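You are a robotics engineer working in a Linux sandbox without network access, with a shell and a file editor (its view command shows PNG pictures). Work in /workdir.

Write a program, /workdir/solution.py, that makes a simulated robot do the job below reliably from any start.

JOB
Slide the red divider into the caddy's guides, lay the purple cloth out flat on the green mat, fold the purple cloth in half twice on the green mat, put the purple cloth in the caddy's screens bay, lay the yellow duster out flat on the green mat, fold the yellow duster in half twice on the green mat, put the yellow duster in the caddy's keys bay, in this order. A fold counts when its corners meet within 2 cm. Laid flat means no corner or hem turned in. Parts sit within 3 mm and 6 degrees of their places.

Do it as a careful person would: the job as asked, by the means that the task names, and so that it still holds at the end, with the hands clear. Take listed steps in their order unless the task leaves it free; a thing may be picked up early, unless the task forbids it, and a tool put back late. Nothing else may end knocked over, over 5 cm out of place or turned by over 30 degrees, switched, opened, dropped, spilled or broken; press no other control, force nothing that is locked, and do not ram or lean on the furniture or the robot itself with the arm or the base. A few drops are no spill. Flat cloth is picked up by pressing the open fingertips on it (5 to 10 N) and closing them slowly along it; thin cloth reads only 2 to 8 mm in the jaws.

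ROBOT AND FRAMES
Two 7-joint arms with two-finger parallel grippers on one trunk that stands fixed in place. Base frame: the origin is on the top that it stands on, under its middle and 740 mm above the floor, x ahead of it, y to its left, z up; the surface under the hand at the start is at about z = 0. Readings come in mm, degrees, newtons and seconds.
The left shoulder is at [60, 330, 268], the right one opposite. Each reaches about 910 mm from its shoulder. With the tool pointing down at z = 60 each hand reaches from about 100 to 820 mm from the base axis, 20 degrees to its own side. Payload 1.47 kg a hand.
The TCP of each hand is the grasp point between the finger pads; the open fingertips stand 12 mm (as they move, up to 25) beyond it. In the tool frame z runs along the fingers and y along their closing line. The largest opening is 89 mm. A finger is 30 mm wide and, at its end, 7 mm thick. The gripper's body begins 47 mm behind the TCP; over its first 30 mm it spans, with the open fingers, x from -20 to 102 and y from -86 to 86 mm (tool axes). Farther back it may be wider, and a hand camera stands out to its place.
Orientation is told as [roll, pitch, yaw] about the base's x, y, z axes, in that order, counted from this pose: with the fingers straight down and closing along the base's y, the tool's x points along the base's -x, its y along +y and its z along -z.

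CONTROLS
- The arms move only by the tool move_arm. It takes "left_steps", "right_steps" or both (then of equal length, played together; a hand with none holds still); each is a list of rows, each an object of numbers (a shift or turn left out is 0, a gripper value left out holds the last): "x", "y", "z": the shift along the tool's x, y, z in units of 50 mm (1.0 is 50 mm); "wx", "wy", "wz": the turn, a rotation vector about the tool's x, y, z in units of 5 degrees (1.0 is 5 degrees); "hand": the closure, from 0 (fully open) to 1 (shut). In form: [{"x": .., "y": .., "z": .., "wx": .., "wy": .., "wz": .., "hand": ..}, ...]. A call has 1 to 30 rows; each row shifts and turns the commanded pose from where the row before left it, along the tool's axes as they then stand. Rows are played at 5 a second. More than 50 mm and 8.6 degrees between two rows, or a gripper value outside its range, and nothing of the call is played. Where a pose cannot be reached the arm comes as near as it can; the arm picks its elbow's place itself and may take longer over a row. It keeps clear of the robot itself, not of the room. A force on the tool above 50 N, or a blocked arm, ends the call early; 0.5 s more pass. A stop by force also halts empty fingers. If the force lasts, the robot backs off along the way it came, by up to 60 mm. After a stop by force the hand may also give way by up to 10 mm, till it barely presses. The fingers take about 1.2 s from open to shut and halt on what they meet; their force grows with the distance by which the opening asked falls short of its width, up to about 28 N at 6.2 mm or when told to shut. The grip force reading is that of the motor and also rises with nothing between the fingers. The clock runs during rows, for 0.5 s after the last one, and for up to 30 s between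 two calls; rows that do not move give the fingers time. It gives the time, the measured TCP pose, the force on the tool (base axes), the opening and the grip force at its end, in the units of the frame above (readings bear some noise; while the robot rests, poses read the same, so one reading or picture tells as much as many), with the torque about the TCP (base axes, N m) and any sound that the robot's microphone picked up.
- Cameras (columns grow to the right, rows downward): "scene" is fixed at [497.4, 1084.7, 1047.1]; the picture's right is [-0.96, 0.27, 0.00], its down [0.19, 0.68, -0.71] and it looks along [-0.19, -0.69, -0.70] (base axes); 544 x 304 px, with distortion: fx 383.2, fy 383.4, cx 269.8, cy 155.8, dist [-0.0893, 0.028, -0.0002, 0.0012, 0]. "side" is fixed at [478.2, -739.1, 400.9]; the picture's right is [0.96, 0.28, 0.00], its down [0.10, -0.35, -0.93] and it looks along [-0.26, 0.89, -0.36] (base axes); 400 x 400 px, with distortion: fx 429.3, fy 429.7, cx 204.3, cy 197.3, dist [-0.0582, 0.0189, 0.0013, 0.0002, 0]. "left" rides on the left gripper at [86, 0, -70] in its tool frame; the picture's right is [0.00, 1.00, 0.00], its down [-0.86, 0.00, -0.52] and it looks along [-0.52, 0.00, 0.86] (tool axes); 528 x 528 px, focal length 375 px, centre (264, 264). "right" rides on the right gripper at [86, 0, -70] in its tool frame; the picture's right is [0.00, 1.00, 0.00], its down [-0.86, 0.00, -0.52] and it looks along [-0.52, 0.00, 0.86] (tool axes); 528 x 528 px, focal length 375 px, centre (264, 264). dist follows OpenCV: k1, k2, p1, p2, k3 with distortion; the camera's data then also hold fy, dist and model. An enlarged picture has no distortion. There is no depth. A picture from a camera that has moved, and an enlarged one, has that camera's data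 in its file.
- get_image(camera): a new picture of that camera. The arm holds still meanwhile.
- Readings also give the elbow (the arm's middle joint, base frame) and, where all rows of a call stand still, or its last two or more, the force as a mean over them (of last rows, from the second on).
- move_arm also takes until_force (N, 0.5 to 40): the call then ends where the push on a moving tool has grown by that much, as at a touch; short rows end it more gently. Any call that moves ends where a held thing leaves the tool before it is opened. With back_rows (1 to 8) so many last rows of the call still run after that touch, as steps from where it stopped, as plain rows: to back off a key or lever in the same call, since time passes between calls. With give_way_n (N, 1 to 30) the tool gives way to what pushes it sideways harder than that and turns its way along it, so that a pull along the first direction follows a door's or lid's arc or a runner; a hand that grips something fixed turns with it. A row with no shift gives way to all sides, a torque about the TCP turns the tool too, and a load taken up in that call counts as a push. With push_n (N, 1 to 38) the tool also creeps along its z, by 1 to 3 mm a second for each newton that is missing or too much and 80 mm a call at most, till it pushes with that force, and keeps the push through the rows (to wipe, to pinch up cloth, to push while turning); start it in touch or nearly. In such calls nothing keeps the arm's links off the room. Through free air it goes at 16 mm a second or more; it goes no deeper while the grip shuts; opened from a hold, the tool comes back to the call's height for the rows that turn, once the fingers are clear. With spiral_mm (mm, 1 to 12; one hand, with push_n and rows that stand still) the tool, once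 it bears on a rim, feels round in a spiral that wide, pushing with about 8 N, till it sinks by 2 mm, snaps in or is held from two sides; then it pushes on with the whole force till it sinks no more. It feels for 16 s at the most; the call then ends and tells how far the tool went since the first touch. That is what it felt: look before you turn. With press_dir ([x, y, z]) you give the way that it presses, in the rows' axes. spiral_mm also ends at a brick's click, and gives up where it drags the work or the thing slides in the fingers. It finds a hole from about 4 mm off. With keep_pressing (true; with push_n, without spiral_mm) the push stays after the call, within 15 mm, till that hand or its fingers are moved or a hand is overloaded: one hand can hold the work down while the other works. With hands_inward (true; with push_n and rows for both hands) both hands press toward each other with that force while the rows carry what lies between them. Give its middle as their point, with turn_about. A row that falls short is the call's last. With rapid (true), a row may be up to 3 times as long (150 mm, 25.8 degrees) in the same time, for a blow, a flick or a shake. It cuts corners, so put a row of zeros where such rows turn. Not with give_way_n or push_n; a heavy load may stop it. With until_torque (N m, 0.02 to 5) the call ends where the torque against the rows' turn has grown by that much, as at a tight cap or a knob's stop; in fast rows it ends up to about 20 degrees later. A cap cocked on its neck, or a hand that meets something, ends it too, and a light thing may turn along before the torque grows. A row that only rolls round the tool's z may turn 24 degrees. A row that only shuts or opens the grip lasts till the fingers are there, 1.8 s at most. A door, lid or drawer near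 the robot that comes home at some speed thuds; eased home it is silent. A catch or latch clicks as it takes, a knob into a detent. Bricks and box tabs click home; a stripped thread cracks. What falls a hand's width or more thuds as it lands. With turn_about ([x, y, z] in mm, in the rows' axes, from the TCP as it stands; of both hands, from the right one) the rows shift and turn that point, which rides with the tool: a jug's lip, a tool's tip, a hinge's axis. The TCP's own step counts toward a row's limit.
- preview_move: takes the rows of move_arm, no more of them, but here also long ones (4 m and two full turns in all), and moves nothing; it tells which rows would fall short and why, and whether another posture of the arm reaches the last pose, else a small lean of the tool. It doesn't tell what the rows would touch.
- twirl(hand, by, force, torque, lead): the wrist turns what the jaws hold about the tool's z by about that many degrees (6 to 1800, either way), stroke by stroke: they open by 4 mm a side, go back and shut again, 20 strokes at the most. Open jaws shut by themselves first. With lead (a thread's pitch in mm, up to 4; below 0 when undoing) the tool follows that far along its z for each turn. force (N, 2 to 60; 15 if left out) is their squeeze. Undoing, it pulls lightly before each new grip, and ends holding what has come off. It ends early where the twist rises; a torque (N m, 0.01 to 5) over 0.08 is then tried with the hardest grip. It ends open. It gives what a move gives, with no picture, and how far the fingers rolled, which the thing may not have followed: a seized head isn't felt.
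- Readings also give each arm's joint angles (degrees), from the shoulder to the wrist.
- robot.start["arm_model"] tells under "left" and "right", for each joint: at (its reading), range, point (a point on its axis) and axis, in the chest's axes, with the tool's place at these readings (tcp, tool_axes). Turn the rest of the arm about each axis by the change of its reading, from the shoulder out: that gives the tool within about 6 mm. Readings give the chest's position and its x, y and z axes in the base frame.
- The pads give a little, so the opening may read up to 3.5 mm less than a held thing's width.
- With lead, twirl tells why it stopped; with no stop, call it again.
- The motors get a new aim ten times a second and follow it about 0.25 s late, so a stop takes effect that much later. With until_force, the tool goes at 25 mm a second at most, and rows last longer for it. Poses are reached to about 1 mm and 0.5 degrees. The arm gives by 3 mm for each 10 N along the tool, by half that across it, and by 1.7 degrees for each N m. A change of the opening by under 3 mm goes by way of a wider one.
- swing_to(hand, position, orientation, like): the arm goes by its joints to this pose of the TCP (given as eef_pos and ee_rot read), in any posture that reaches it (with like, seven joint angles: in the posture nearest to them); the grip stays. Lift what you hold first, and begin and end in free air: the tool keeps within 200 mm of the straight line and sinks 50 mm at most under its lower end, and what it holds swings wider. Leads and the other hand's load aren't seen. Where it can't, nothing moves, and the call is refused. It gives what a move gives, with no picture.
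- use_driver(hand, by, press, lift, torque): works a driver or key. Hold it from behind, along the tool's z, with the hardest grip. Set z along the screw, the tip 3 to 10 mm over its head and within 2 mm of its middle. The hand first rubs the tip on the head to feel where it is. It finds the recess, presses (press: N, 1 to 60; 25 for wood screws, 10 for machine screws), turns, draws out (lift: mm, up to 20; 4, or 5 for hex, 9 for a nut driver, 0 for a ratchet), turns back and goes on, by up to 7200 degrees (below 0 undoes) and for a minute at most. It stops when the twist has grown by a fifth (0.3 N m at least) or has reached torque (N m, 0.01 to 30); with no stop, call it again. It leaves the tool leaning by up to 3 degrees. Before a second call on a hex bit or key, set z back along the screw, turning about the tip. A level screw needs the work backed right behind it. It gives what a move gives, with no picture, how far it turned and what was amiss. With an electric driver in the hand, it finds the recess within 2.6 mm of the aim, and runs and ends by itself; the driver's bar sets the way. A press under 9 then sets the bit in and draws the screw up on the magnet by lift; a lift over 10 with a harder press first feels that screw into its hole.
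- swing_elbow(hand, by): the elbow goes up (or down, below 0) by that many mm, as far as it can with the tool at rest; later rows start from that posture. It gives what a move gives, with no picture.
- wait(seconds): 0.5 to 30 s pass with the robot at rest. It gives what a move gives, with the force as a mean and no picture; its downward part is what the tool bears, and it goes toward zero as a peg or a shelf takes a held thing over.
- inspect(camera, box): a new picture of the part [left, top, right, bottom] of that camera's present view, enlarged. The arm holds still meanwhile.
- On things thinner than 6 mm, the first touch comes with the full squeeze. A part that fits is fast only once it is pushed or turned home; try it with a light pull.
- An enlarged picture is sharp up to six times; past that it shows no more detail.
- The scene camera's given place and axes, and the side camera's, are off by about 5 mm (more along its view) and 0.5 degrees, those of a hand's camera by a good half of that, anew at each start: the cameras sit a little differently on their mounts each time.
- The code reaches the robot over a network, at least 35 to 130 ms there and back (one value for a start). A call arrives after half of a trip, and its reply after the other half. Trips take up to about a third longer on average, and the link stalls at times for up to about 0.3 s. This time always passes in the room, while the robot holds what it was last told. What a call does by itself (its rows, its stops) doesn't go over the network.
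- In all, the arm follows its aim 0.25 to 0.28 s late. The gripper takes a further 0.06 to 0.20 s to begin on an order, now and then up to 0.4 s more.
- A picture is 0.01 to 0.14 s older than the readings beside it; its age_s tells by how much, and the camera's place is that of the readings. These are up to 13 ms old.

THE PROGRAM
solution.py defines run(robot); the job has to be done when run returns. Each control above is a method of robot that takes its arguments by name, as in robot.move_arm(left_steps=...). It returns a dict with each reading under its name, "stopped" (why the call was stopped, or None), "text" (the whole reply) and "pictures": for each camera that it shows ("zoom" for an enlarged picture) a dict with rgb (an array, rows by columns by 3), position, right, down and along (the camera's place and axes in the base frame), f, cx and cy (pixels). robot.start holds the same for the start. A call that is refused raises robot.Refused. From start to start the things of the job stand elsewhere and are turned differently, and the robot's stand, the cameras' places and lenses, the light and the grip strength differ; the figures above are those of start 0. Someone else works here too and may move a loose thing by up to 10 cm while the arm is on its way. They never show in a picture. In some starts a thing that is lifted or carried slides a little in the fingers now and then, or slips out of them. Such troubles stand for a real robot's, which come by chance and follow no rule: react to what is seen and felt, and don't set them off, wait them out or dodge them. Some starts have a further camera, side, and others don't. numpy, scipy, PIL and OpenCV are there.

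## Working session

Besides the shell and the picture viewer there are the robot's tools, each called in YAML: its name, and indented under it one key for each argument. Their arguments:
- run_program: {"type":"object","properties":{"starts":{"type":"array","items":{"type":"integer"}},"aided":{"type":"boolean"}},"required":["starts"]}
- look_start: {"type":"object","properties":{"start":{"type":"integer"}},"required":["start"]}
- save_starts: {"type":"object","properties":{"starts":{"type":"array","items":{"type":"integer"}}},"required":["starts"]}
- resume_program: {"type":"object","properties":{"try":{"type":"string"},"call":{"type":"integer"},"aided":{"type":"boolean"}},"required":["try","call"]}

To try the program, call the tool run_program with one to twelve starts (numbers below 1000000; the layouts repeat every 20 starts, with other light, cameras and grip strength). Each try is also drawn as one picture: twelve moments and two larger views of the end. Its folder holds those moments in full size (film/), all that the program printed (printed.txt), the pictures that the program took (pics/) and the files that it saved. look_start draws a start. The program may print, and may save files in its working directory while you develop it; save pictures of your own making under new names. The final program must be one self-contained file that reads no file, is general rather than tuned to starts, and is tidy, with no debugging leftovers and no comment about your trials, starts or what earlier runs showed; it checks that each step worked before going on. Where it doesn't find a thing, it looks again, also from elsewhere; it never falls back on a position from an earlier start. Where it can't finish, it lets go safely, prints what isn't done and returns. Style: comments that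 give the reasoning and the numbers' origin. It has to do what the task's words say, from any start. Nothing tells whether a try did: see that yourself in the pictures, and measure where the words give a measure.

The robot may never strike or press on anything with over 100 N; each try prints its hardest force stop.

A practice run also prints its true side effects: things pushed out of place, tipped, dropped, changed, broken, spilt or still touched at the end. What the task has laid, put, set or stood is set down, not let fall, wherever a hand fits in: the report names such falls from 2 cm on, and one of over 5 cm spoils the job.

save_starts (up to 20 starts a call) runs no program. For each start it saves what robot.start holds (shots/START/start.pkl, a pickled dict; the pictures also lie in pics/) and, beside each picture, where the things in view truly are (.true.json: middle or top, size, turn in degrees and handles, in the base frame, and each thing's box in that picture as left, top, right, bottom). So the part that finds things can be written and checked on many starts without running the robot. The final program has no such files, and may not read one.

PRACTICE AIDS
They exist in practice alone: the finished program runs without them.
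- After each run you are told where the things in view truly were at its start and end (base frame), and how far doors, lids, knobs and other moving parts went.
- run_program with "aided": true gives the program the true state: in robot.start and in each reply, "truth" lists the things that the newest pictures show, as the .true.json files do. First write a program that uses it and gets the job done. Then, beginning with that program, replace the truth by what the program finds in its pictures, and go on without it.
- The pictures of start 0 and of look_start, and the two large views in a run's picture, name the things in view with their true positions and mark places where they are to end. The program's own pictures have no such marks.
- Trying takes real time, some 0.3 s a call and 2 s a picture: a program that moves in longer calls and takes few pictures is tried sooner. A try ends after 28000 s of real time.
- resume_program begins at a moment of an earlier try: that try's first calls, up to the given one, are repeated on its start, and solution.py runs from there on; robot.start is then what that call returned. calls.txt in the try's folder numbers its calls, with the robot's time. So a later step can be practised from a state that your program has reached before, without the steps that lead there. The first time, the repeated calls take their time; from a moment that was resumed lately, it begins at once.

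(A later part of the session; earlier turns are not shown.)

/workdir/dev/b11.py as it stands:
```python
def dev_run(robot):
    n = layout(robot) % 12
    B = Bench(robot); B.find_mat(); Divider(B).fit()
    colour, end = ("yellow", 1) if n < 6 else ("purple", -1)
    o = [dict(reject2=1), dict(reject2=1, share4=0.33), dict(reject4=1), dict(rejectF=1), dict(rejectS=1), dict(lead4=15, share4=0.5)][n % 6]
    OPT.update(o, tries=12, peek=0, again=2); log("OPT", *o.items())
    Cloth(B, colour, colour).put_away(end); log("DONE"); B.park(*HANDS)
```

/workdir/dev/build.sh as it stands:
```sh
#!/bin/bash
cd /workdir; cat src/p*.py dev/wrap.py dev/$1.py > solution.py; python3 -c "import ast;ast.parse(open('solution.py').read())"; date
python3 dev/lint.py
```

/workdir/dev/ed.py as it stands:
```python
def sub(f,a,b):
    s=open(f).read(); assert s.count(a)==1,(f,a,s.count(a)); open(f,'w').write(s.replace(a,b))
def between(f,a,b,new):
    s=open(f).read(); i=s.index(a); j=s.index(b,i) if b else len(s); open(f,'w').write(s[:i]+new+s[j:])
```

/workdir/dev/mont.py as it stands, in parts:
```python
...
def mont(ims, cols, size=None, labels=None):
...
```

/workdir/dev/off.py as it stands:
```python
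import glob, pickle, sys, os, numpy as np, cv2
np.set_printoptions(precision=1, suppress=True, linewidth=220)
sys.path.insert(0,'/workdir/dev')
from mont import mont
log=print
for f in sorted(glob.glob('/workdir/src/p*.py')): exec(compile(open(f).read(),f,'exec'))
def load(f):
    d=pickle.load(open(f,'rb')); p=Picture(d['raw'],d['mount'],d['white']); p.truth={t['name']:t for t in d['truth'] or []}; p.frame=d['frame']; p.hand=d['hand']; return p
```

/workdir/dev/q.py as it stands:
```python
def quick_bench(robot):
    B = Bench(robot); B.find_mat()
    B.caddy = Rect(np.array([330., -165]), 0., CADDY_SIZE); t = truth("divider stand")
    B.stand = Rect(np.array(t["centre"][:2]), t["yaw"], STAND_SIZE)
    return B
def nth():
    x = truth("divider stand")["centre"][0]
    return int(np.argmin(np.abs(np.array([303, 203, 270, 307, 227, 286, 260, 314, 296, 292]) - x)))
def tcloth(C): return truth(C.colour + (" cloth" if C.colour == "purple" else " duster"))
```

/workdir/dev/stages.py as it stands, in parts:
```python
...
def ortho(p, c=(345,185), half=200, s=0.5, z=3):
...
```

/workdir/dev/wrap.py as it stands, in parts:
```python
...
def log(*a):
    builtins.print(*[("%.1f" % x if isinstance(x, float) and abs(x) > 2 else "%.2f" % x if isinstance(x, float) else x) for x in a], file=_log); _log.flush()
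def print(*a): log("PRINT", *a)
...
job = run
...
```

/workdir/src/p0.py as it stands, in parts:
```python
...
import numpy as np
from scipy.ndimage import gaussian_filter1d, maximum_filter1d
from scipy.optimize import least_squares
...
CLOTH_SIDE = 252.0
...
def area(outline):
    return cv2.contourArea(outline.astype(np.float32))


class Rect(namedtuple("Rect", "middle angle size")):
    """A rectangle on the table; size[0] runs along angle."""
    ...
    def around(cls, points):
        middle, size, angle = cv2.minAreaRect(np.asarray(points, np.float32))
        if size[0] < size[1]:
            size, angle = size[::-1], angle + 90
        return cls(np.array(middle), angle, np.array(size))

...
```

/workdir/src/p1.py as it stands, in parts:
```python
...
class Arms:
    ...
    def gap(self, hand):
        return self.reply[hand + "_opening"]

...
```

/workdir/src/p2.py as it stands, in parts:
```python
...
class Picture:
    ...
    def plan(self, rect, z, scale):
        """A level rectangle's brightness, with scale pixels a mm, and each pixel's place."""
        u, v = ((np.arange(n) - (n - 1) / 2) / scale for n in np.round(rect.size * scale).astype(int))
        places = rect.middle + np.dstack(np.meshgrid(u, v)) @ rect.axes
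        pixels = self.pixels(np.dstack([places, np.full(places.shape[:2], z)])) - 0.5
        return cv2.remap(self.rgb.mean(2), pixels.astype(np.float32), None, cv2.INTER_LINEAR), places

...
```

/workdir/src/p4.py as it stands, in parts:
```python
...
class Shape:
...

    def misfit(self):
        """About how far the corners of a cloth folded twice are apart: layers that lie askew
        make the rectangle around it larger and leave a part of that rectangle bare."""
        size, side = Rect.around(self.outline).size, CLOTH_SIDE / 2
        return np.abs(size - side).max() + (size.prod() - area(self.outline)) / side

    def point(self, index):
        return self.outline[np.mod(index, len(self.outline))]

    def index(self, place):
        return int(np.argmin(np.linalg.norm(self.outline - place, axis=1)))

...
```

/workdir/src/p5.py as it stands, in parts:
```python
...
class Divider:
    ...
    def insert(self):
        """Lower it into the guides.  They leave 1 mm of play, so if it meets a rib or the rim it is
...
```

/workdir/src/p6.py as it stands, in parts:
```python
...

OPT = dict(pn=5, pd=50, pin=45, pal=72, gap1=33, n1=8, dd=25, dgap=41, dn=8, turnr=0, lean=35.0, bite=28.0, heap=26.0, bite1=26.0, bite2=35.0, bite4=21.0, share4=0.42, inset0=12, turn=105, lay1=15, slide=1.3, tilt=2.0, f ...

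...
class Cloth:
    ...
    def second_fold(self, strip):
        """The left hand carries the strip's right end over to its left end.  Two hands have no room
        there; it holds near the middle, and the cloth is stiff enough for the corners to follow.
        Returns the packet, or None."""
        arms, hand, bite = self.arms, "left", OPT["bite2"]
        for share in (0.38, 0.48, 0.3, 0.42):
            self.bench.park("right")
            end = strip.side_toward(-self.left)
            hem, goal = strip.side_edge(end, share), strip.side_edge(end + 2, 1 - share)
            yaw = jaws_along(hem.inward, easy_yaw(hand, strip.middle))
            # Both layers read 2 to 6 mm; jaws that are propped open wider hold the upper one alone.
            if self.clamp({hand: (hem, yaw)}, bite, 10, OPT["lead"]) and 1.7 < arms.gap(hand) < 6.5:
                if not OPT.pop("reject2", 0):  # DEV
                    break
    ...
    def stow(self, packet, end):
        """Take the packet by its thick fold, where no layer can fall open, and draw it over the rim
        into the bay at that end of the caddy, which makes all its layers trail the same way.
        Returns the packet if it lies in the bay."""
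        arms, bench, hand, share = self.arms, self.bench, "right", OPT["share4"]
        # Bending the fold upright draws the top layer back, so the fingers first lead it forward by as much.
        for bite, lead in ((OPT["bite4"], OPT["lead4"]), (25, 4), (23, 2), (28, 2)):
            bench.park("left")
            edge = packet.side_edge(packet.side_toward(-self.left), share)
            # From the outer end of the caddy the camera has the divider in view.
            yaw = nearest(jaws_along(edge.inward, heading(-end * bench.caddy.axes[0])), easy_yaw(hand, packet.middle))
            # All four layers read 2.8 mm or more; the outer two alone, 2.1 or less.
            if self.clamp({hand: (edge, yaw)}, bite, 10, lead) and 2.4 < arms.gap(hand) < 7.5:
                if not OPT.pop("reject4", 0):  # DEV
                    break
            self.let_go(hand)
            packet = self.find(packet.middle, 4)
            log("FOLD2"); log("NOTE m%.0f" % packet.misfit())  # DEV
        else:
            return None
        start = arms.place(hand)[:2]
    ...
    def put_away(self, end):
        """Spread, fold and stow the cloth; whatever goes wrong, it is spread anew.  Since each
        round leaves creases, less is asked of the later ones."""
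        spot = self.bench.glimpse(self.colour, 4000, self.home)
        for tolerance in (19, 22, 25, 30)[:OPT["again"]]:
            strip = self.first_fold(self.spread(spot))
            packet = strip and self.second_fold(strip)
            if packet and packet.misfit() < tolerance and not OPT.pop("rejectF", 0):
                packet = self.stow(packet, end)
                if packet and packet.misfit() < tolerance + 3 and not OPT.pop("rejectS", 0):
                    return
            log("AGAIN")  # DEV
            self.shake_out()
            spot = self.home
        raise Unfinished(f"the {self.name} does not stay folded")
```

```bash
cd /workdir; python3 dev/f2y.py | awk '{print $1,$3,$4,$5,$6,$8,$10}' | paste - - - - | tr '\t' '|'
```

```text
064.6 F s18 m11 4 4 |063.9 F s9 m13 4 4 |069.20 F s13 m13 17 4 |064.8 S s35 m18 19 4 BAD
069.28 F s8 m13 17 4 |063.7 S s17 m18 14 4 |069.26 F s18 m20 27 4 |063.8 S s16 m17 5 4 
064.11 F s10 m9 4 4 |064.8 S s25 m23 44 4 BAD|063.11 S s18 m20 30 4 |064.9 F s14 m15 9 4 
064.7 S s34 m21 40 4 BAD|063.11 F s13 m13 4 4 |068.7 F s7 m14 4 4 |064.6 S s26 m24 15 4 BAD
064.11 S s11 m8 4 4 |069.24 F s18 m6 5 4 |064.10 F s25 m11 5 4 BAD|070.9 S s9 m11 5 5 
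070.8 F s17 m12 5 5 |064.8 F s15 m16 5 5 |069.28 S s36 m14 11 5 BAD|063.8 F s20 m10 5 5 
068.10 F s18 m10 5 5 |069.25 S s18 m11 13 5 |070.6 F s32 m12 5 5 BAD|064.9 S s26 m20 53 5 BAD
069.24 S s22 m8 8 5 BAD|068.11 F s13 m10 5 5 |064.9 S s32 m16 27 5 BAD|069.21 F s13 m7 5 5 
069.20 S s19 m21 29 5 |064.10 S s24 m15 24 5 BAD|068.8 S s15 m20 11 5 |069.24 S s19 m23 11 5 
070.9 F s8 m9 5 5 |070.10 F s10 m9 5 5 |069.22 F s17 m18 11 5 |070.7 F s11 m13 27 5 
064.7 F s9 m9 5 5 |069.24 F s8 m8 5 5 |070.2 F s15 m10 5 5 |064.10 S s25 m14 25 5 BAD
069.29 F s13 m20 14 5 |070.11 F s12 m7 5 5 |063.6 F s30 m16 5 5 BAD|070.5 S s38 m16 8 5 BAD
064.2 F s11 m8 5 5 |064.3 F s17 m8 5 5 |068.8 F s14 m8 5 5 |069.29 S s16 m11 10 5 
063.3 F s17 m9 5 5 |069.28 F s29 m7 17 5 BAD|063.7 F s7 m12 5 5 |068.7 S s9 m13 5 5 
069.30 F s10 m12 5 5 |064.0 F s21 m13 5 5 BAD|063.9 S s17 m20 30 5 |061.4 F s36 m20 11 5 BAD
070.3 F s16 m11 5 5 |068.6 F s14 m11 5 5 |064.4 F s21 m20 13 5 BAD|064.2 S s27 m25 41 5 BAD
068.5 F s16 m10 5 5 |069.31 F s13 m11 5 5 |069.23 S s26 m22 27 5 BAD|069.28 S s20 m25 21 5 BAD
068.0 F s8 m10 6 5 |069.21 S s16 m6 10 5 |070.4 S s19 m15 5 5 |069.22 F s12 m13 5 5 
069.27 S s15 m13 5 5 |068.1 F s14 m11 5 5 |061.4 S s14 m16 5 5 |070.8 S s14 m15 5 5 
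069.23 F s13 m7 6 5 |069.27 F s23 m13 5 5 BAD|063.3 S s15 m8 19 5 |063.5 F s15 m9 5 5 
064.2 S s36 m16 63 5 BAD|064.5 F s17 m19 15 5 |068.3 S s61 m14 5 5 BAD|063.6 S s10 m14 5 5 
070.5 F s10 m11 5 5 |068.3 F s12 m11 5 5 |070.4 F s14 m10 5 5 |068.3 S s62 m15 5 5 BAD
068.2 F s16 m14 11 5 |069.29 F s21 m16 17 5 BAD|068.1 S s13 m6 5 5 |070.2 S s20 m15 25 5 BAD
064.3 S s24 m16 41 5 BAD|069.23 F s7 m12 5 5 |064.3 S s22 m19 34 5 BAD|069.21 F s11 m11 5 5 
064.0 S s32 m21 22 5 BAD|064.3 S s22 m19 32 5 BAD|069.25 F s17 m12 6 6 |069.23 F s15 m11 8 6 
069.23 S s10 m12 7 6 |069.22 F s20 m25 22 6 BAD|064.5 S s20 m21 65 6 |064.5 S s20 m21 63 6 
064.9 S s25 m25 24 6 BAD|069.30 S s16 m15 66 8 |064.1 S s32 m25 30 11 BAD|070.0 S s14 m17 13 12 
063.5 S s23 m20 55 28 BAD|064.10 S s24 m16 78 29 BAD|064.4 S s22 m19 74 38 BAD|064.4 S s23 m19 76 40 BAD
064.4 S s22 m20 77 40 BAD|070.0 F s34 m17 53 53 BAD|064.1 S s38 m17 83 65 BAD|070.11 S s43 m25 71 69 BAD
063.2 S s26 m20 76 76 BAD|||
```

```bash
cd /workdir; cat > dev/f2z.py <<'EOF'
import sys; sys.path.insert(0,'/workdir/dev')
from stages import *
import pickle
rows={r['id']:r for r in pickle.load(open('/workdir/tmp/f2v.pkl','rb'))}
out=pickle.load(open('/workdir/tmp/f2y.pkl','rb'))
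ims=[];L=[];seen=set()
for o in out:
    if o[2]>23.5 and o[3]<22 and o[4][2]<0.15 and (o[0].split()[0],o[1]) not in seen:
        seen.add((o[0].split()[0],o[1]))
        r=rows[o[0]]; ims.append(ortho(load(r['file']),r['outline'].mean(0),82,2,9)); L.append(o[0].split()[0]+' %s s%d m%d'%o[1:4])
cv2.imwrite('/workdir/tmp/m.png',mont(ims,4,None,L))
EOF
python3 dev/f2z.py
```

```text
(no output)
```

View /workdir/tmp/m.png

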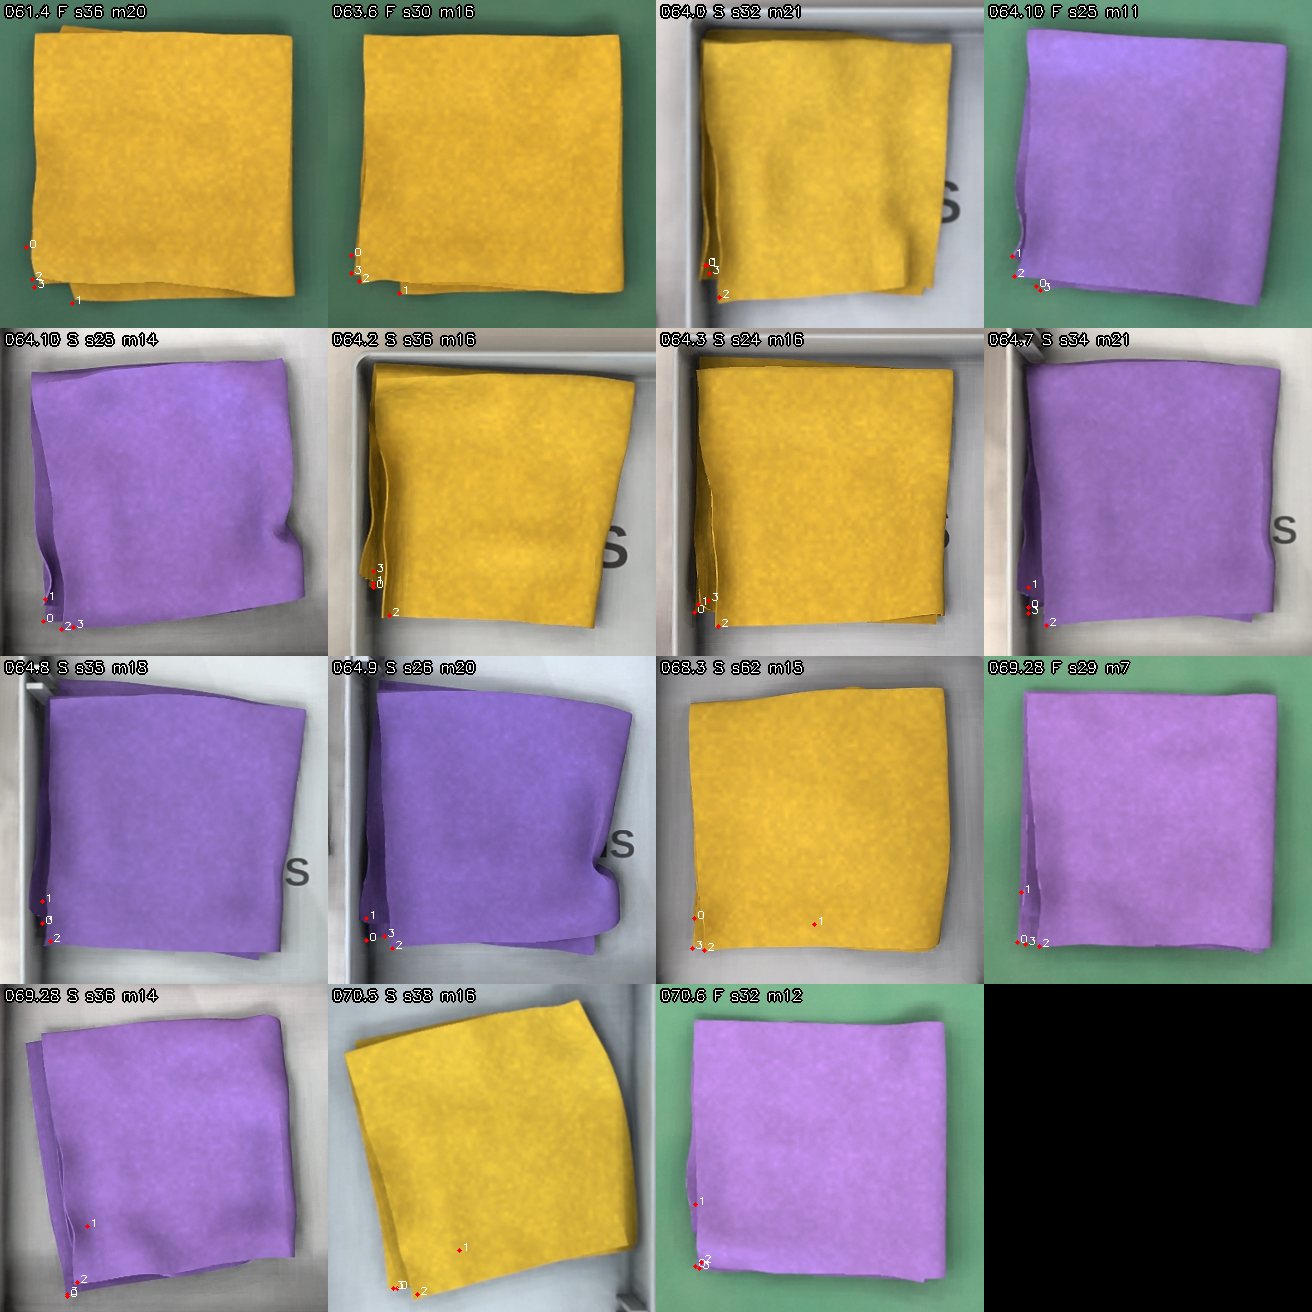

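```bash
cd /workdir; cat > dev/f2u.py <<'EOF'
import sys; sys.path.insert(0,'/workdir/dev')
from stages import *
import pickle
from scipy.ndimage import gaussian_laplace
rows=pickle.load(open('/workdir/tmp/f2v.pkl','rb'))
res=[]
for r in rows:
    p=load(r['file']); c=r['c']; s3=np.linalg.norm(c[:,None]-c,axis=2).max()
    R=Rect.around(r['outline']); side=126
    m=np.abs(R.size-side).max()+(R.size.prod()-area(r['outline']))/side
    if m>26: continue
    v=[16.5*np.abs(gaussian_laplace(np.log1p(p.plan(R._replace(size=R.size-2*d),9,2)[0]),2)).max() for d in (18,22,26)]
    res.append((v[1],'%s %s s%d m%d %.0f %.0f %.0f'%(r['id'].split()[0],r['kind'],s3,m,*(100*np.array(v)))))
res.sort()
print(' | '.join(x[1] for x in res[::12])); print(' | '.join(x[1] for x in res[-36:]))
EOF
python3 dev/f2u.py
```

```text
064.10 F s25 m11 14 14 14 | 069.25 S s18 m11 15 15 15 | 064.10 S s25 m14 24 16 16 | 069.24 S s19 m23 16 16 16 | 069.22 F s17 m18 17 17 17 | 070.4 S s19 m15 17 17 17 | 069.22 F s12 m13 18 18 18 | 070.2 S s20 m15 18 18 18 | 069.23 F s7 m12 19 19 19 | 069.22 F s20 m25 96 41 18
063.5 F s15 m9 18 18 18 | 068.0 F s8 m10 18 18 18 | 069.25 F s17 m12 18 18 18 | 070.2 S s20 m15 18 18 18 | 068.1 F s14 m11 18 18 18 | 064.2 S s36 m16 36 18 18 | 063.3 S s15 m8 22 18 18 | 064.3 S s24 m16 28 18 18 | 068.3 S s61 m14 18 18 18 | 064.5 F s17 m19 19 19 19 | 070.4 F s14 m10 19 19 19 | 064.0 F s21 m13 19 19 19 | 069.30 S s16 m15 34 19 18 | 064.1 S s32 m25 77 19 21 | 063.6 S s10 m14 19 19 19 | 069.23 F s7 m12 19 19 19 | 068.3 S s62 m15 19 19 19 | 064.3 S s22 m19 21 19 19 | 069.23 F s13 m7 19 19 19 | 069.21 F s13 m7 21 20 20 | 064.3 S s22 m19 23 20 20 | 069.21 S s16 m6 21 21 21 | 069.23 F s15 m11 22 24 18 | 063.5 S s23 m20 71 31 28 | 064.0 S s32 m21 26 32 15 | 064.4 S s22 m19 132 37 31 | 064.4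 S s23 m19 131 40 33 | 069.22 F s20 m25 96 41 18 | 064.4 S s22 m20 118 59 41 | 064.1 S s38 m17 153 61 27 | 064.5 S s20 m21 83 67 32 | 064.5 S s20 m21 79 68 32 | 070.11 S s43 m25 93 81 61 | 070.0 F s34 m17 91 83 77 | 063.2 S s26 m20 90 90 82 | 064.10 S s24 m16 106 146 49
```

```bash
cd /workdir; cat src/p5.py
```

```text
# ------------------------------------------------------------- the workplace

class Bench:
    """What all steps share: the arms, the cameras and where the mat and caddy are."""

    def __init__(self, robot):
        self.arms = Arms(robot)
        self.eyes = Eyes(robot, self.arms)
        self.mat = self.caddy = self.stand = None

    def park(self, *hands):
        """Take hands up and to their own sides, out of the other's way and view."""
        for hand in hands:
            now, spot = self.arms.place(hand), at(SHOULDER[hand] + (290, 190), 260)
            if length(now - spot) > 15:
                self.arms.travel(hand, [Way(z=max(now[2], 130)), Way(spot, easy_yaw(hand, spot), UPRIGHT)])

    def scan(self, first, gap=WIDE_OPEN, hands=HANDS):
        """Pictures of the table: of one spot first, then of all of it, from two directions."""
        spots = [np.array([x, y], float) for x in (300, 460) for y in (-330, -90, 190, 480)]
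        for turn in (0, 70):
            for spot in [first] + sorted(spots, key=lambda s: length(s - first)):
                hand = "left" if spot[1] > 90 else "right"
                if hand in hands:
                    self.park(OTHER[hand])
                    yield self.eyes.look(hand, at(spot, 430), easy_yaw(hand, spot) + turn, gap=gap)

    def sightings(self, colour, least, spot):
        """Places to look for a thing: where it is expected, then wherever a scan shows its colour."""
        yield spot
        for picture in self.scan(spot):
            for pixels in picture.blobs(colour, 15, least)[:1]:
                yield picture.on_level(pixels, 15).mean(0)

    @staticmethod
    def reaches(hand, spot):
        return NEAREST_REACH < length(spot - SHOULDER[hand]) < 700

    def hand_for(self, spot):
        """The hand to work at a spot, with the other one parked."""
        hand = "left" if spot[1] > 0 and (self.reaches("left", spot) or not self.reaches("right", spot)) else "right"
        self.park(OTHER[hand])
        return hand

    def bay(self, end):
        """The half of the caddy at one end: -1 for SCREENS, 1 for KEYS."""
        return Rect(self.caddy.middle + end * CADDY_SIZE[0] / 4 * self.caddy.axes[0], self.caddy.angle, CADDY_SIZE / (2, 1))

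    def room(self, spots):
        """How far spots are from the caddy's walls, the divider and the divider's stand."""
        walls = self.caddy.outside(spots)
        divider = self.caddy._replace(size=CADDY_SIZE * (0, 1)).outside(spots)
        return np.min([np.abs(walls), divider, self.stand.outside(spots)], 0)

    def free(self, spot):
        return self.room(spot) > 28

    def free_spot(self, shape):
        """Where to take a cloth whose edges are all too near to something."""
        spots = (shape.middle + np.linspace(0, 0.8, 5)[:, None, None] * (shape.outline[::10] - shape.middle)).reshape(-1, 2)
        spot = spots[np.argmax(self.room(spots))]
        if self.room(spot) < 40:
            raise Unfinished("there is no room for the fingers at the cloth")
        return Edge(spot + 14 * self.mat.axes[1], -self.mat.axes[1])

    def glimpse(self, colour, least, otherwise, hands=HANDS):
        """Where the pictures of the start show a colour within these hands' reach, as a first spot to look at."""
        for camera in ("left", "right", "scene", "side"):
            if camera in self.arms.robot.start["pictures"]:
                picture = Picture(self.arms.robot.start["pictures"][camera])
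                for pixels in picture.blobs(colour, 15, least):
                    spot = picture.on_level(pixels, 15).mean(0)
                    if any(length(spot - SHOULDER[hand]) < 650 for hand in hands):
                        return spot
        return np.array(otherwise, float)

    def find_mat(self):
        for picture in self.scan(self.glimpse("green", 60000, (350, 100))):
            for pixels in picture.blobs("green", MAT_TOP, 50000)[:1]:
                spot, seen = Rect.around(picture.on_level(pixels, MAT_TOP)).middle, []
                for hand in HANDS:
                    self.park(OTHER[hand])
                    seen.append(self.eyes.calibrate(hand, spot))
                if all(seen):
                    self.mat = Rect(seen[0].middle, nearest(seen[0].angle, 0, 90), seen[0].size)
                    return
        raise Unfinished("the green mat is not to be seen")

    def find_caddy(self, spot):
        """Find the empty caddy by its labels, then exactly by its guides.  The right hand keeps its grip."""
        for picture in self.scan(spot, None, ["right"]):
            rough = caddy_by_labels(picture)
            if rough is None:
                continue
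            self.eyes.go_to("right", at(rough.middle, 260), nearest(rough.angle, -150, 180), gap=None)
            ends = []
            for outward in (rough.angle + 90, rough.angle - 90):
                near = rough.middle + toward(outward) * GUIDE_SPAN / 2
                ends.append(guide_near(self.eyes.snap("right", at(near, GUIDE_TOP), 70), near, outward))
            if all(end is not None for end in ends) and abs(length(ends[0] - ends[1]) - GUIDE_SPAN) < 3:
                self.caddy = Rect(np.mean(ends, 0), heading(ends[0] - ends[1]) - 90, CADDY_SIZE)
                log("CADDY", self.caddy)  # DEV
                return True
        return False

    def track_caddy(self):
        """Find the caddy again by the divider in it, since a cloth may cover a label."""
        for picture in itertools.chain([self.eyes.snap("right")], self.scan(self.caddy.middle, None, ["right"])):
            for pixels in picture.blobs("red", 30, 600)[:1]:
                rough = Rect.around(picture.on_level(pixels, 30))
                pose = fit_divider([picture], [standing(self.caddy.middle, self.caddy.angle + 90),
                                               standing(rough.middle, rough.angle)], (0, 1, 5))
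                if pose:
                    self.caddy = Rect(pose[0][:2], nearest(heading(pose[1][:, 1]), self.caddy.angle, 180), CADDY_SIZE)
                    return True
        return False


# ---------------------------------------------------------------- the divider

class Divider:
    """Takes the divider by its tab and slides it into the guides."""

    HAND = "right"
    GRIP = 52.0  # TCP over the lower edge: the pads still cover the tab if it slides a little
    CARRY = CADDY_RIM + GRIP + 22  # clear of the rim even then

    def __init__(self, bench):
        self.bench, self.arms, self.eyes = bench, bench.arms, bench.eyes

    def find(self, spot):
        """The divider's pose from three views, and the first of them, which is from high above."""
        for place in self.bench.sightings("red", 600, spot):
            self.bench.park(OTHER[self.HAND])
            views = [self.eyes.look(self.HAND, at(place, 400))]
            for pixels in views[0].blobs("red", 30, 600)[:1]:
                rough = Rect.around(views[0].on_level(pixels, 30))
                yaw = nearest(rough.angle, easy_yaw(self.HAND, rough.middle), 180)
                views += [self.eyes.look(self.HAND, at(rough.middle + rough.axes[1] * aside, 270), yaw)
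                          for aside in (-70, 70)]
                guess = [standing(rough.middle, rough.angle)]
                pose = fit_divider(views, guess, (0, 1, 2, 4, 5)) or fit_divider(views, guess)
                tlog("red divider")  # DEV
                if pose:
                    return *pose, views[0]
        raise Unfinished("the red divider is not to be seen")

    @staticmethod
    def seated(place, axes, caddy):
        """Beside the ribs it would be 7 mm off the middle, on top of them 40 mm too high."""
        return (length(place[:2] - caddy.middle) < 3.5 and abs(place[2] - CADDY_FLOOR) < 5
                and abs(axes[:2, 0] @ caddy.axes[1]) > np.cos(np.radians(2.2)))

    def held(self):
        return 8 < self.arms.gap(self.HAND) < 15

    def let_go(self):
        self.arms.go({self.HAND: [Way(gap=40), Way(z=150)]})

    def pick(self, place, axes):
        hand, arms = self.HAND, self.arms
        yaw, lean = yaw_and_lean(axes @ TOOL_DOWN)
        yaw = nearest(yaw, easy_yaw(hand, place), 180)
        grip = place + axes[:, 2] * self.GRIP
        arms.go({hand: Way(grip + 60 * axes[:, 2], yaw, lean if length(lean) > 3 else UPRIGHT, 40)}, rest=2)
        # It may have been moved while the hand was on its way.
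        picture = self.eyes.snap(hand)
        blobs = picture.blobs("red", 30, 300)
        if not blobs or np.percentile(np.abs(off_divider(picture, blobs[0], place, axes)), 95) > 3:
            return False
        if arms.go({hand: Way(grip)}, step=10, until_force=6):
            arms.go({hand: Way(gap=0)}, rest=1)
            if self.held():
                arms.go({hand: [Way(z=max(self.CARRY, grip[2] + 20)), Way(lean=UPRIGHT)]}, step=12)
        if not self.held():
            self.let_go()
        return self.held()

    def sight(self):
        """Carry it to the caddy.  Returns the hand's spot and yaw that put it over the slots, or None.
        The camera is straight over one end of the plate; with the plate a little to one side,
        the same picture shows that end and its guide, so the camera's own errors cancel."""
        hand, arms, bench = self.HAND, self.arms, self.bench
        for _ in range(3):
            caddy = bench.caddy
            yaw = nearest(caddy.angle + 90, easy_yaw(hand, caddy.middle), 180)
            outward = -toward(yaw)
            arms.go({hand: Way(at(caddy.middle + 13 * perp(outward), self.CARRY), yaw, UPRIGHT)}, step=20, rest=2)
            if not self.held():
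                break
            near = caddy.middle + outward * GUIDE_SPAN / 2
            picture = self.eyes.snap(hand, at(near + 7 * perp(outward), GUIDE_TOP), 80)
            tlog("red divider")  # DEV
            guide = guide_near(picture, near, heading(outward))
            levels = self.CARRY - self.GRIP + np.array([0, DIVIDER_PLATE[1, 2]])
            blobs = picture.blobs("red", levels[1], 30)
            labels = caddy_by_labels(self.eyes.snap(hand)) or caddy
            if blobs and guide is not None and length(guide - near) < 5 and abs(nearest(labels.angle - caddy.angle, 0)) < 1.5:
                # The outline is partly the upper edge's and partly the lower one's, so the plate
                # is what it covers on both levels.  Blur makes it 0.4 mm too long.
                edges = [picture.on_level(blobs[0], z) @ np.array([outward, perp(outward)]).T for z in levels]
                edges = [edge[edge[:, 0] > edge[:, 0].max() - 6] for edge in edges]
                low, high = np.max([e.min(0) for e in edges], 0), np.min([e.max(0) for e in edges], 0)
                end = outward * (high[0] - 0.4) + perp(outward) * (low[1] + high[1]) / 2
                now = arms.measured(hand)
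                reach = turned([0, 0, yaw - now[3]])[:2, :2] @ (end - now[:2])
                log("SIGHT", guide + outward * (DIVIDER_PLATE[1, 0] - GUIDE_SPAN) / 2 - reach, reach)  # DEV
                return guide + outward * (DIVIDER_PLATE[1, 0] - GUIDE_SPAN) / 2 - reach, yaw
            if not bench.find_caddy(caddy.middle):
                break
        return None

    def insert(self):
        """Lower it into the guides.  They leave 1 mm of play, so if it meets a rib or the rim it is
        tried again, swung a little about the end that was sighted or shifted along its length."""
        hand, arms = self.HAND, self.arms
        home = Way(z=CADDY_FLOOR + self.GRIP - 5)
        for stray in (1.0, 1.0, 1.8):
            aim = self.sight()
            if aim is None:
                break
            spot, yaw = aim
            for swing, along in stray * np.array([(0, 0), (0, -1.1), (0, 1.1), (0.5, 0), (-0.5, 0)]):
                arms.settle(hand, spot + toward(yaw + swing) * (GUIDE_SPAN / 2 + along) - toward(yaw) * GUIDE_SPAN / 2, yaw + swing)
                arms.go({hand: home}, step=4, until_force=3)
                height = arms.place(hand)[2]
                log("PROBE", swing, along, height - self.GRIP)  # DEV
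                if height - self.GRIP < GUIDE_TOP - 12:
                    # Both ends are in; the guides lead it the rest of the way.
                    arms.go({hand: home}, step=2, until_force=6)
                    return True
                arms.go({hand: Way(z=height + 5)})
            arms.go({hand: Way(z=self.CARRY)})
        return False

    def fit(self):
        bench, arms = self.bench, self.arms
        spot = bench.glimpse("red", 600, bench.mat.middle - (0, 250), [self.HAND])
        if not bench.find_caddy(spot - (0, 100)):
            raise Unfinished("the caddy and its guides are not to be seen")
        for _ in range(6):
            place, axes, view = self.find(spot)
            bench.stand = bench.stand or Rect(place[:2], heading(axes[:, 0]), STAND_SIZE)
            caddy = caddy_by_labels(view) or bench.caddy
            if self.seated(place, axes, caddy):
                bench.caddy = caddy
                return
            spot = place[:2]
            if not self.pick(place, axes):
                continue
            taken = Way(arms.place(self.HAND), arms.yaw(self.HAND), UPRIGHT)
            if not self.insert() and self.held():
                # Put it back, to take it anew.
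                arms.go({self.HAND: taken}, step=20)
                arms.settle(self.HAND, spot, taken.yaw)
                arms.go({self.HAND: Way(z=self.GRIP)}, step=4, until_force=4)
            self.let_go()
            spot = arms.place(self.HAND)[:2]
        raise Unfinished("the divider does not sit in the guides")
```

```bash
cd /workdir; cp -r src old/src11; cat > tmp/e.py <<'EOF'
exec(open('dev/ed.py').read())
between('p4','    def misfit(self):','    def point(self, index):','''    def misfit(self):
        """About how far the corners of a cloth folded twice are apart: layers that lie askew
        make the rectangle around it larger and leave a part of that rectangle bare."""
        rect, side = Rect.around(self.outline), CLOTH_SIDE / 2
        # A layer that has fallen back by over 23 mm shows as an edge; the weave alone reaches 7 times the median.
        inside = self.picture.plan(rect._replace(size=np.maximum(rect.size - 2 * 23, 10)), self.z, 2)[0]
        edges = np.abs(gaussian_laplace(np.log1p(inside), 2))
        fallen = 23 * (edges.max() > 13 * np.median(edges))
        return np.abs(rect.size - side).max() + (rect.size.prod() - area(self.outline)) / side + fallen

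''')
sub('p0','gaussian_filter1d, maximum','gaussian_filter1d, gaussian_laplace, maximum')
sub('p6','bite4=21.0, share4=0.42','bite4=20.5, share4=0.33, share2=0.38')
sub('p6','past=10','past=12'); sub('p6','lead4=12','lead4=15')
sub('p6','for share in (0.38, 0.48, 0.3, 0.42):','for share in (OPT["share2"], 0.42, 0.3, 0.38):')
sub('p6','(25, 4), (23, 2), (28, 2))','(22, 4), (24, 2), (21, 2))')
sub('p6','# All four layers read 2.8 mm or more; the outer two alone, 2.1 or less.','# All four layers read 2.8 to 6 mm; with less one is lost, and jaws propped open wider drop the inner two.')
sub('p6','2.4 < arms.gap(hand) < 7.5','2.7 < arms.gap(hand) < 6')
sub('p6','for tolerance in (19, 22, 25, 30)[:OPT["again"]]:','for tolerance in OPT.get("tols", (19, 20, 22, 25, 30, np.inf)):')
sub('p6','''and not OPT.pop("rejectS", 0):
                    return''','''and not OPT.pop("rejectS", 0):
                    if packet.misfit() > 28:
                        print(f"Not done: the {self.name} is in its bay, but its corners do not seem to meet")
                    return''')
EOF
cat dev/ed.py; python3 tmp/e.py; cat > dev/b13.py <<'EOF'
def dev_run(robot):
    v = (0.26, 0.32)[int(robot.start["left_eef_pos"][0] * 10) % 2]
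    OPT.update(share2=v, tries=12, peek=0, tols=(np.inf, np.inf)); log("OPT", v)
    job(robot)
EOF
cat dev/q.py dev/b13.py > dev/d5.py; dev/build.sh d5; cat > dev/f2u.py <<'EOF'
import sys; sys.path.insert(0,'/workdir/dev')
from stages import *
import pickle
rows=pickle.load(open('/workdir/tmp/f2v.pkl','rb'))
res=[]
for r in rows:
    p=load(r['file']); c=r['c']; s3=np.linalg.norm(c[:,None]-c,axis=2).max()
    R=Rect.around(r['outline']); side=126
    m=np.abs(R.size-side).max()+(R.size.prod()-area(r['outline']))/side
    if m>26: continue
    e=np.abs(gaussian_laplace(np.log1p(p.plan(R._replace(size=R.size-46),9,2)[0]),2)); v=e.max()/np.median(e)
    res.append((v,'%s %s s%d m%d %.1f'%(r['id'].split()[0],r['kind'],s3,m,v)))
res.sort()
print(' | '.join(x[1] for x in res[::12])); print(' | '.join(x[1] for x in res[-20:]))
EOF
python3 dev/f2u.py
```

```text
def sub(f,a,b):
    s=open(f).read(); assert s.count(a)==1,(f,a,s.count(a)); open(f,'w').write(s.replace(a,b))
def between(f,a,b,new):
    s=open(f).read(); i=s.index(a); j=s.index(b,i) if b else len(s); open(f,'w').write(s[:i]+new+s[j:])
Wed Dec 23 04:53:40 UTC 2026
attr? suppress 236
attr? swing_to 237
attr? from_matrix 480
attr? from_matrix 234
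attr? from_matrix 186
unused ['layout', 'quick_bench', 'nth', 'tcloth']
opt {'grip2', 'taut', 'force2', 'tilt', 'flip', 'arc', 'smfirst'}Traceback (most recent call last):
  File "/workdir/tmp/e.py", line 2, in <module>
    between('p4','    def misfit(self):','    def point(self, index):','''    def misfit(self):
    ~~~~~~~^^^^^^^^^^^^^^^^^^^^^^^^^^^^^^^^^^^^^^^^^^^^^^^^^^^^^^^^^^^^^^^^^^^^^^^^^^^^^^^^^^^^
            """About how far the corners of a cloth folded twice are apart: layers that lie askew
            ^^^^^^^^^^^^^^^^^^^^^^^^^^^^^^^^^^^^^^^^^^^^^^^^^^^^^^^^^^^^^^^^^^^^^^^^^^^^^^^^^^^^^
    ...<7 lines>...
    
    
    ''')
    ^^^^
  File "<string>", line 4, in between
FileNotFoundError: [Errno 2] No such file or directory: 'p4'
Traceback (most recent call last):
  File "/workdir/dev/f2u.py", line 11, in <module>
    e=np.abs(gaussian_laplace(np.log1p(p.plan(R._replace(size=R.size-46),9,2)[0]),2)); v=e.max()/np.median(e)
             ^^^^^^^^^^^^^^^^
NameError: name 'gaussian_laplace' is not defined
```

```bash
cd /workdir; cat > dev/ed.py <<'EOF'
def _p(f): return '/workdir/src/%s.py'%f if len(f)==2 else f
def sub(f,a,b):
    f=_p(f); s=open(f).read(); assert s.count(a)==1,(f,a,s.count(a)); open(f,'w').write(s.replace(a,b))
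def between(f,a,b,new):
    f=_p(f); s=open(f).read(); i=s.index(a); j=s.index(b,i) if b else len(s); open(f,'w').write(s[:i]+new+s[j:])
EOF
python3 tmp/e.py && dev/build.sh d5 | tail -2 && python3 dev/f2u.py
```

```text
unused ['layout', 'quick_bench', 'nth', 'tcloth']
opt {'smfirst', 'again', 'grip2', 'arc', 'tilt', 'taut', 'flip', 'force2'}
068.6 F s14 m11 6.5 | 063.9 F s9 m13 6.8 | 064.8 S s25 m23 6.9 | 069.24 F s18 m6 7.0 | 064.2 S s36 m16 7.1 | 069.26 F s18 m20 7.2 | 068.8 F s14 m8 7.3 | 068.0 F s8 m10 7.4 | 064.3 S s22 m19 7.6 | 064.5 S s20 m21 14.8
070.4 F s14 m10 7.6 | 064.5 F s17 m19 7.7 | 069.21 S s16 m6 7.7 | 064.0 F s21 m13 7.7 | 068.11 F s13 m10 7.8 | 068.3 S s62 m15 7.9 | 069.21 F s13 m7 8.2 | 064.1 S s32 m25 8.2 | 064.4 S s22 m20 13.2 | 070.11 S s43 m25 13.3 | 063.5 S s23 m20 14.0 | 064.5 S s20 m21 14.8 | 064.5 S s20 m21 15.0 | 064.4 S s23 m19 15.5 | 064.4 S s22 m19 16.1 | 069.22 F s20 m25 16.9 | 070.0 F s34 m17 20.7 | 064.1 S s38 m17 29.1 | 063.2 S s26 m20 31.2 | 064.10 S s24 m16 52.1
```

```bash
cd /workdir; python3 - <<'EOF'
exec(open('dev/ed.py').read())
sub('p4','> 13 * np.median','> 12 * np.median'); sub('p4','reaches 7 times','reaches 8 times')
EOF
dev/build.sh d5 | head -1
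```

```text
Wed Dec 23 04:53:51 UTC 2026Exception ignored on flushing sys.stdout:
BrokenPipeError: [Errno 32] Broken pipe
```

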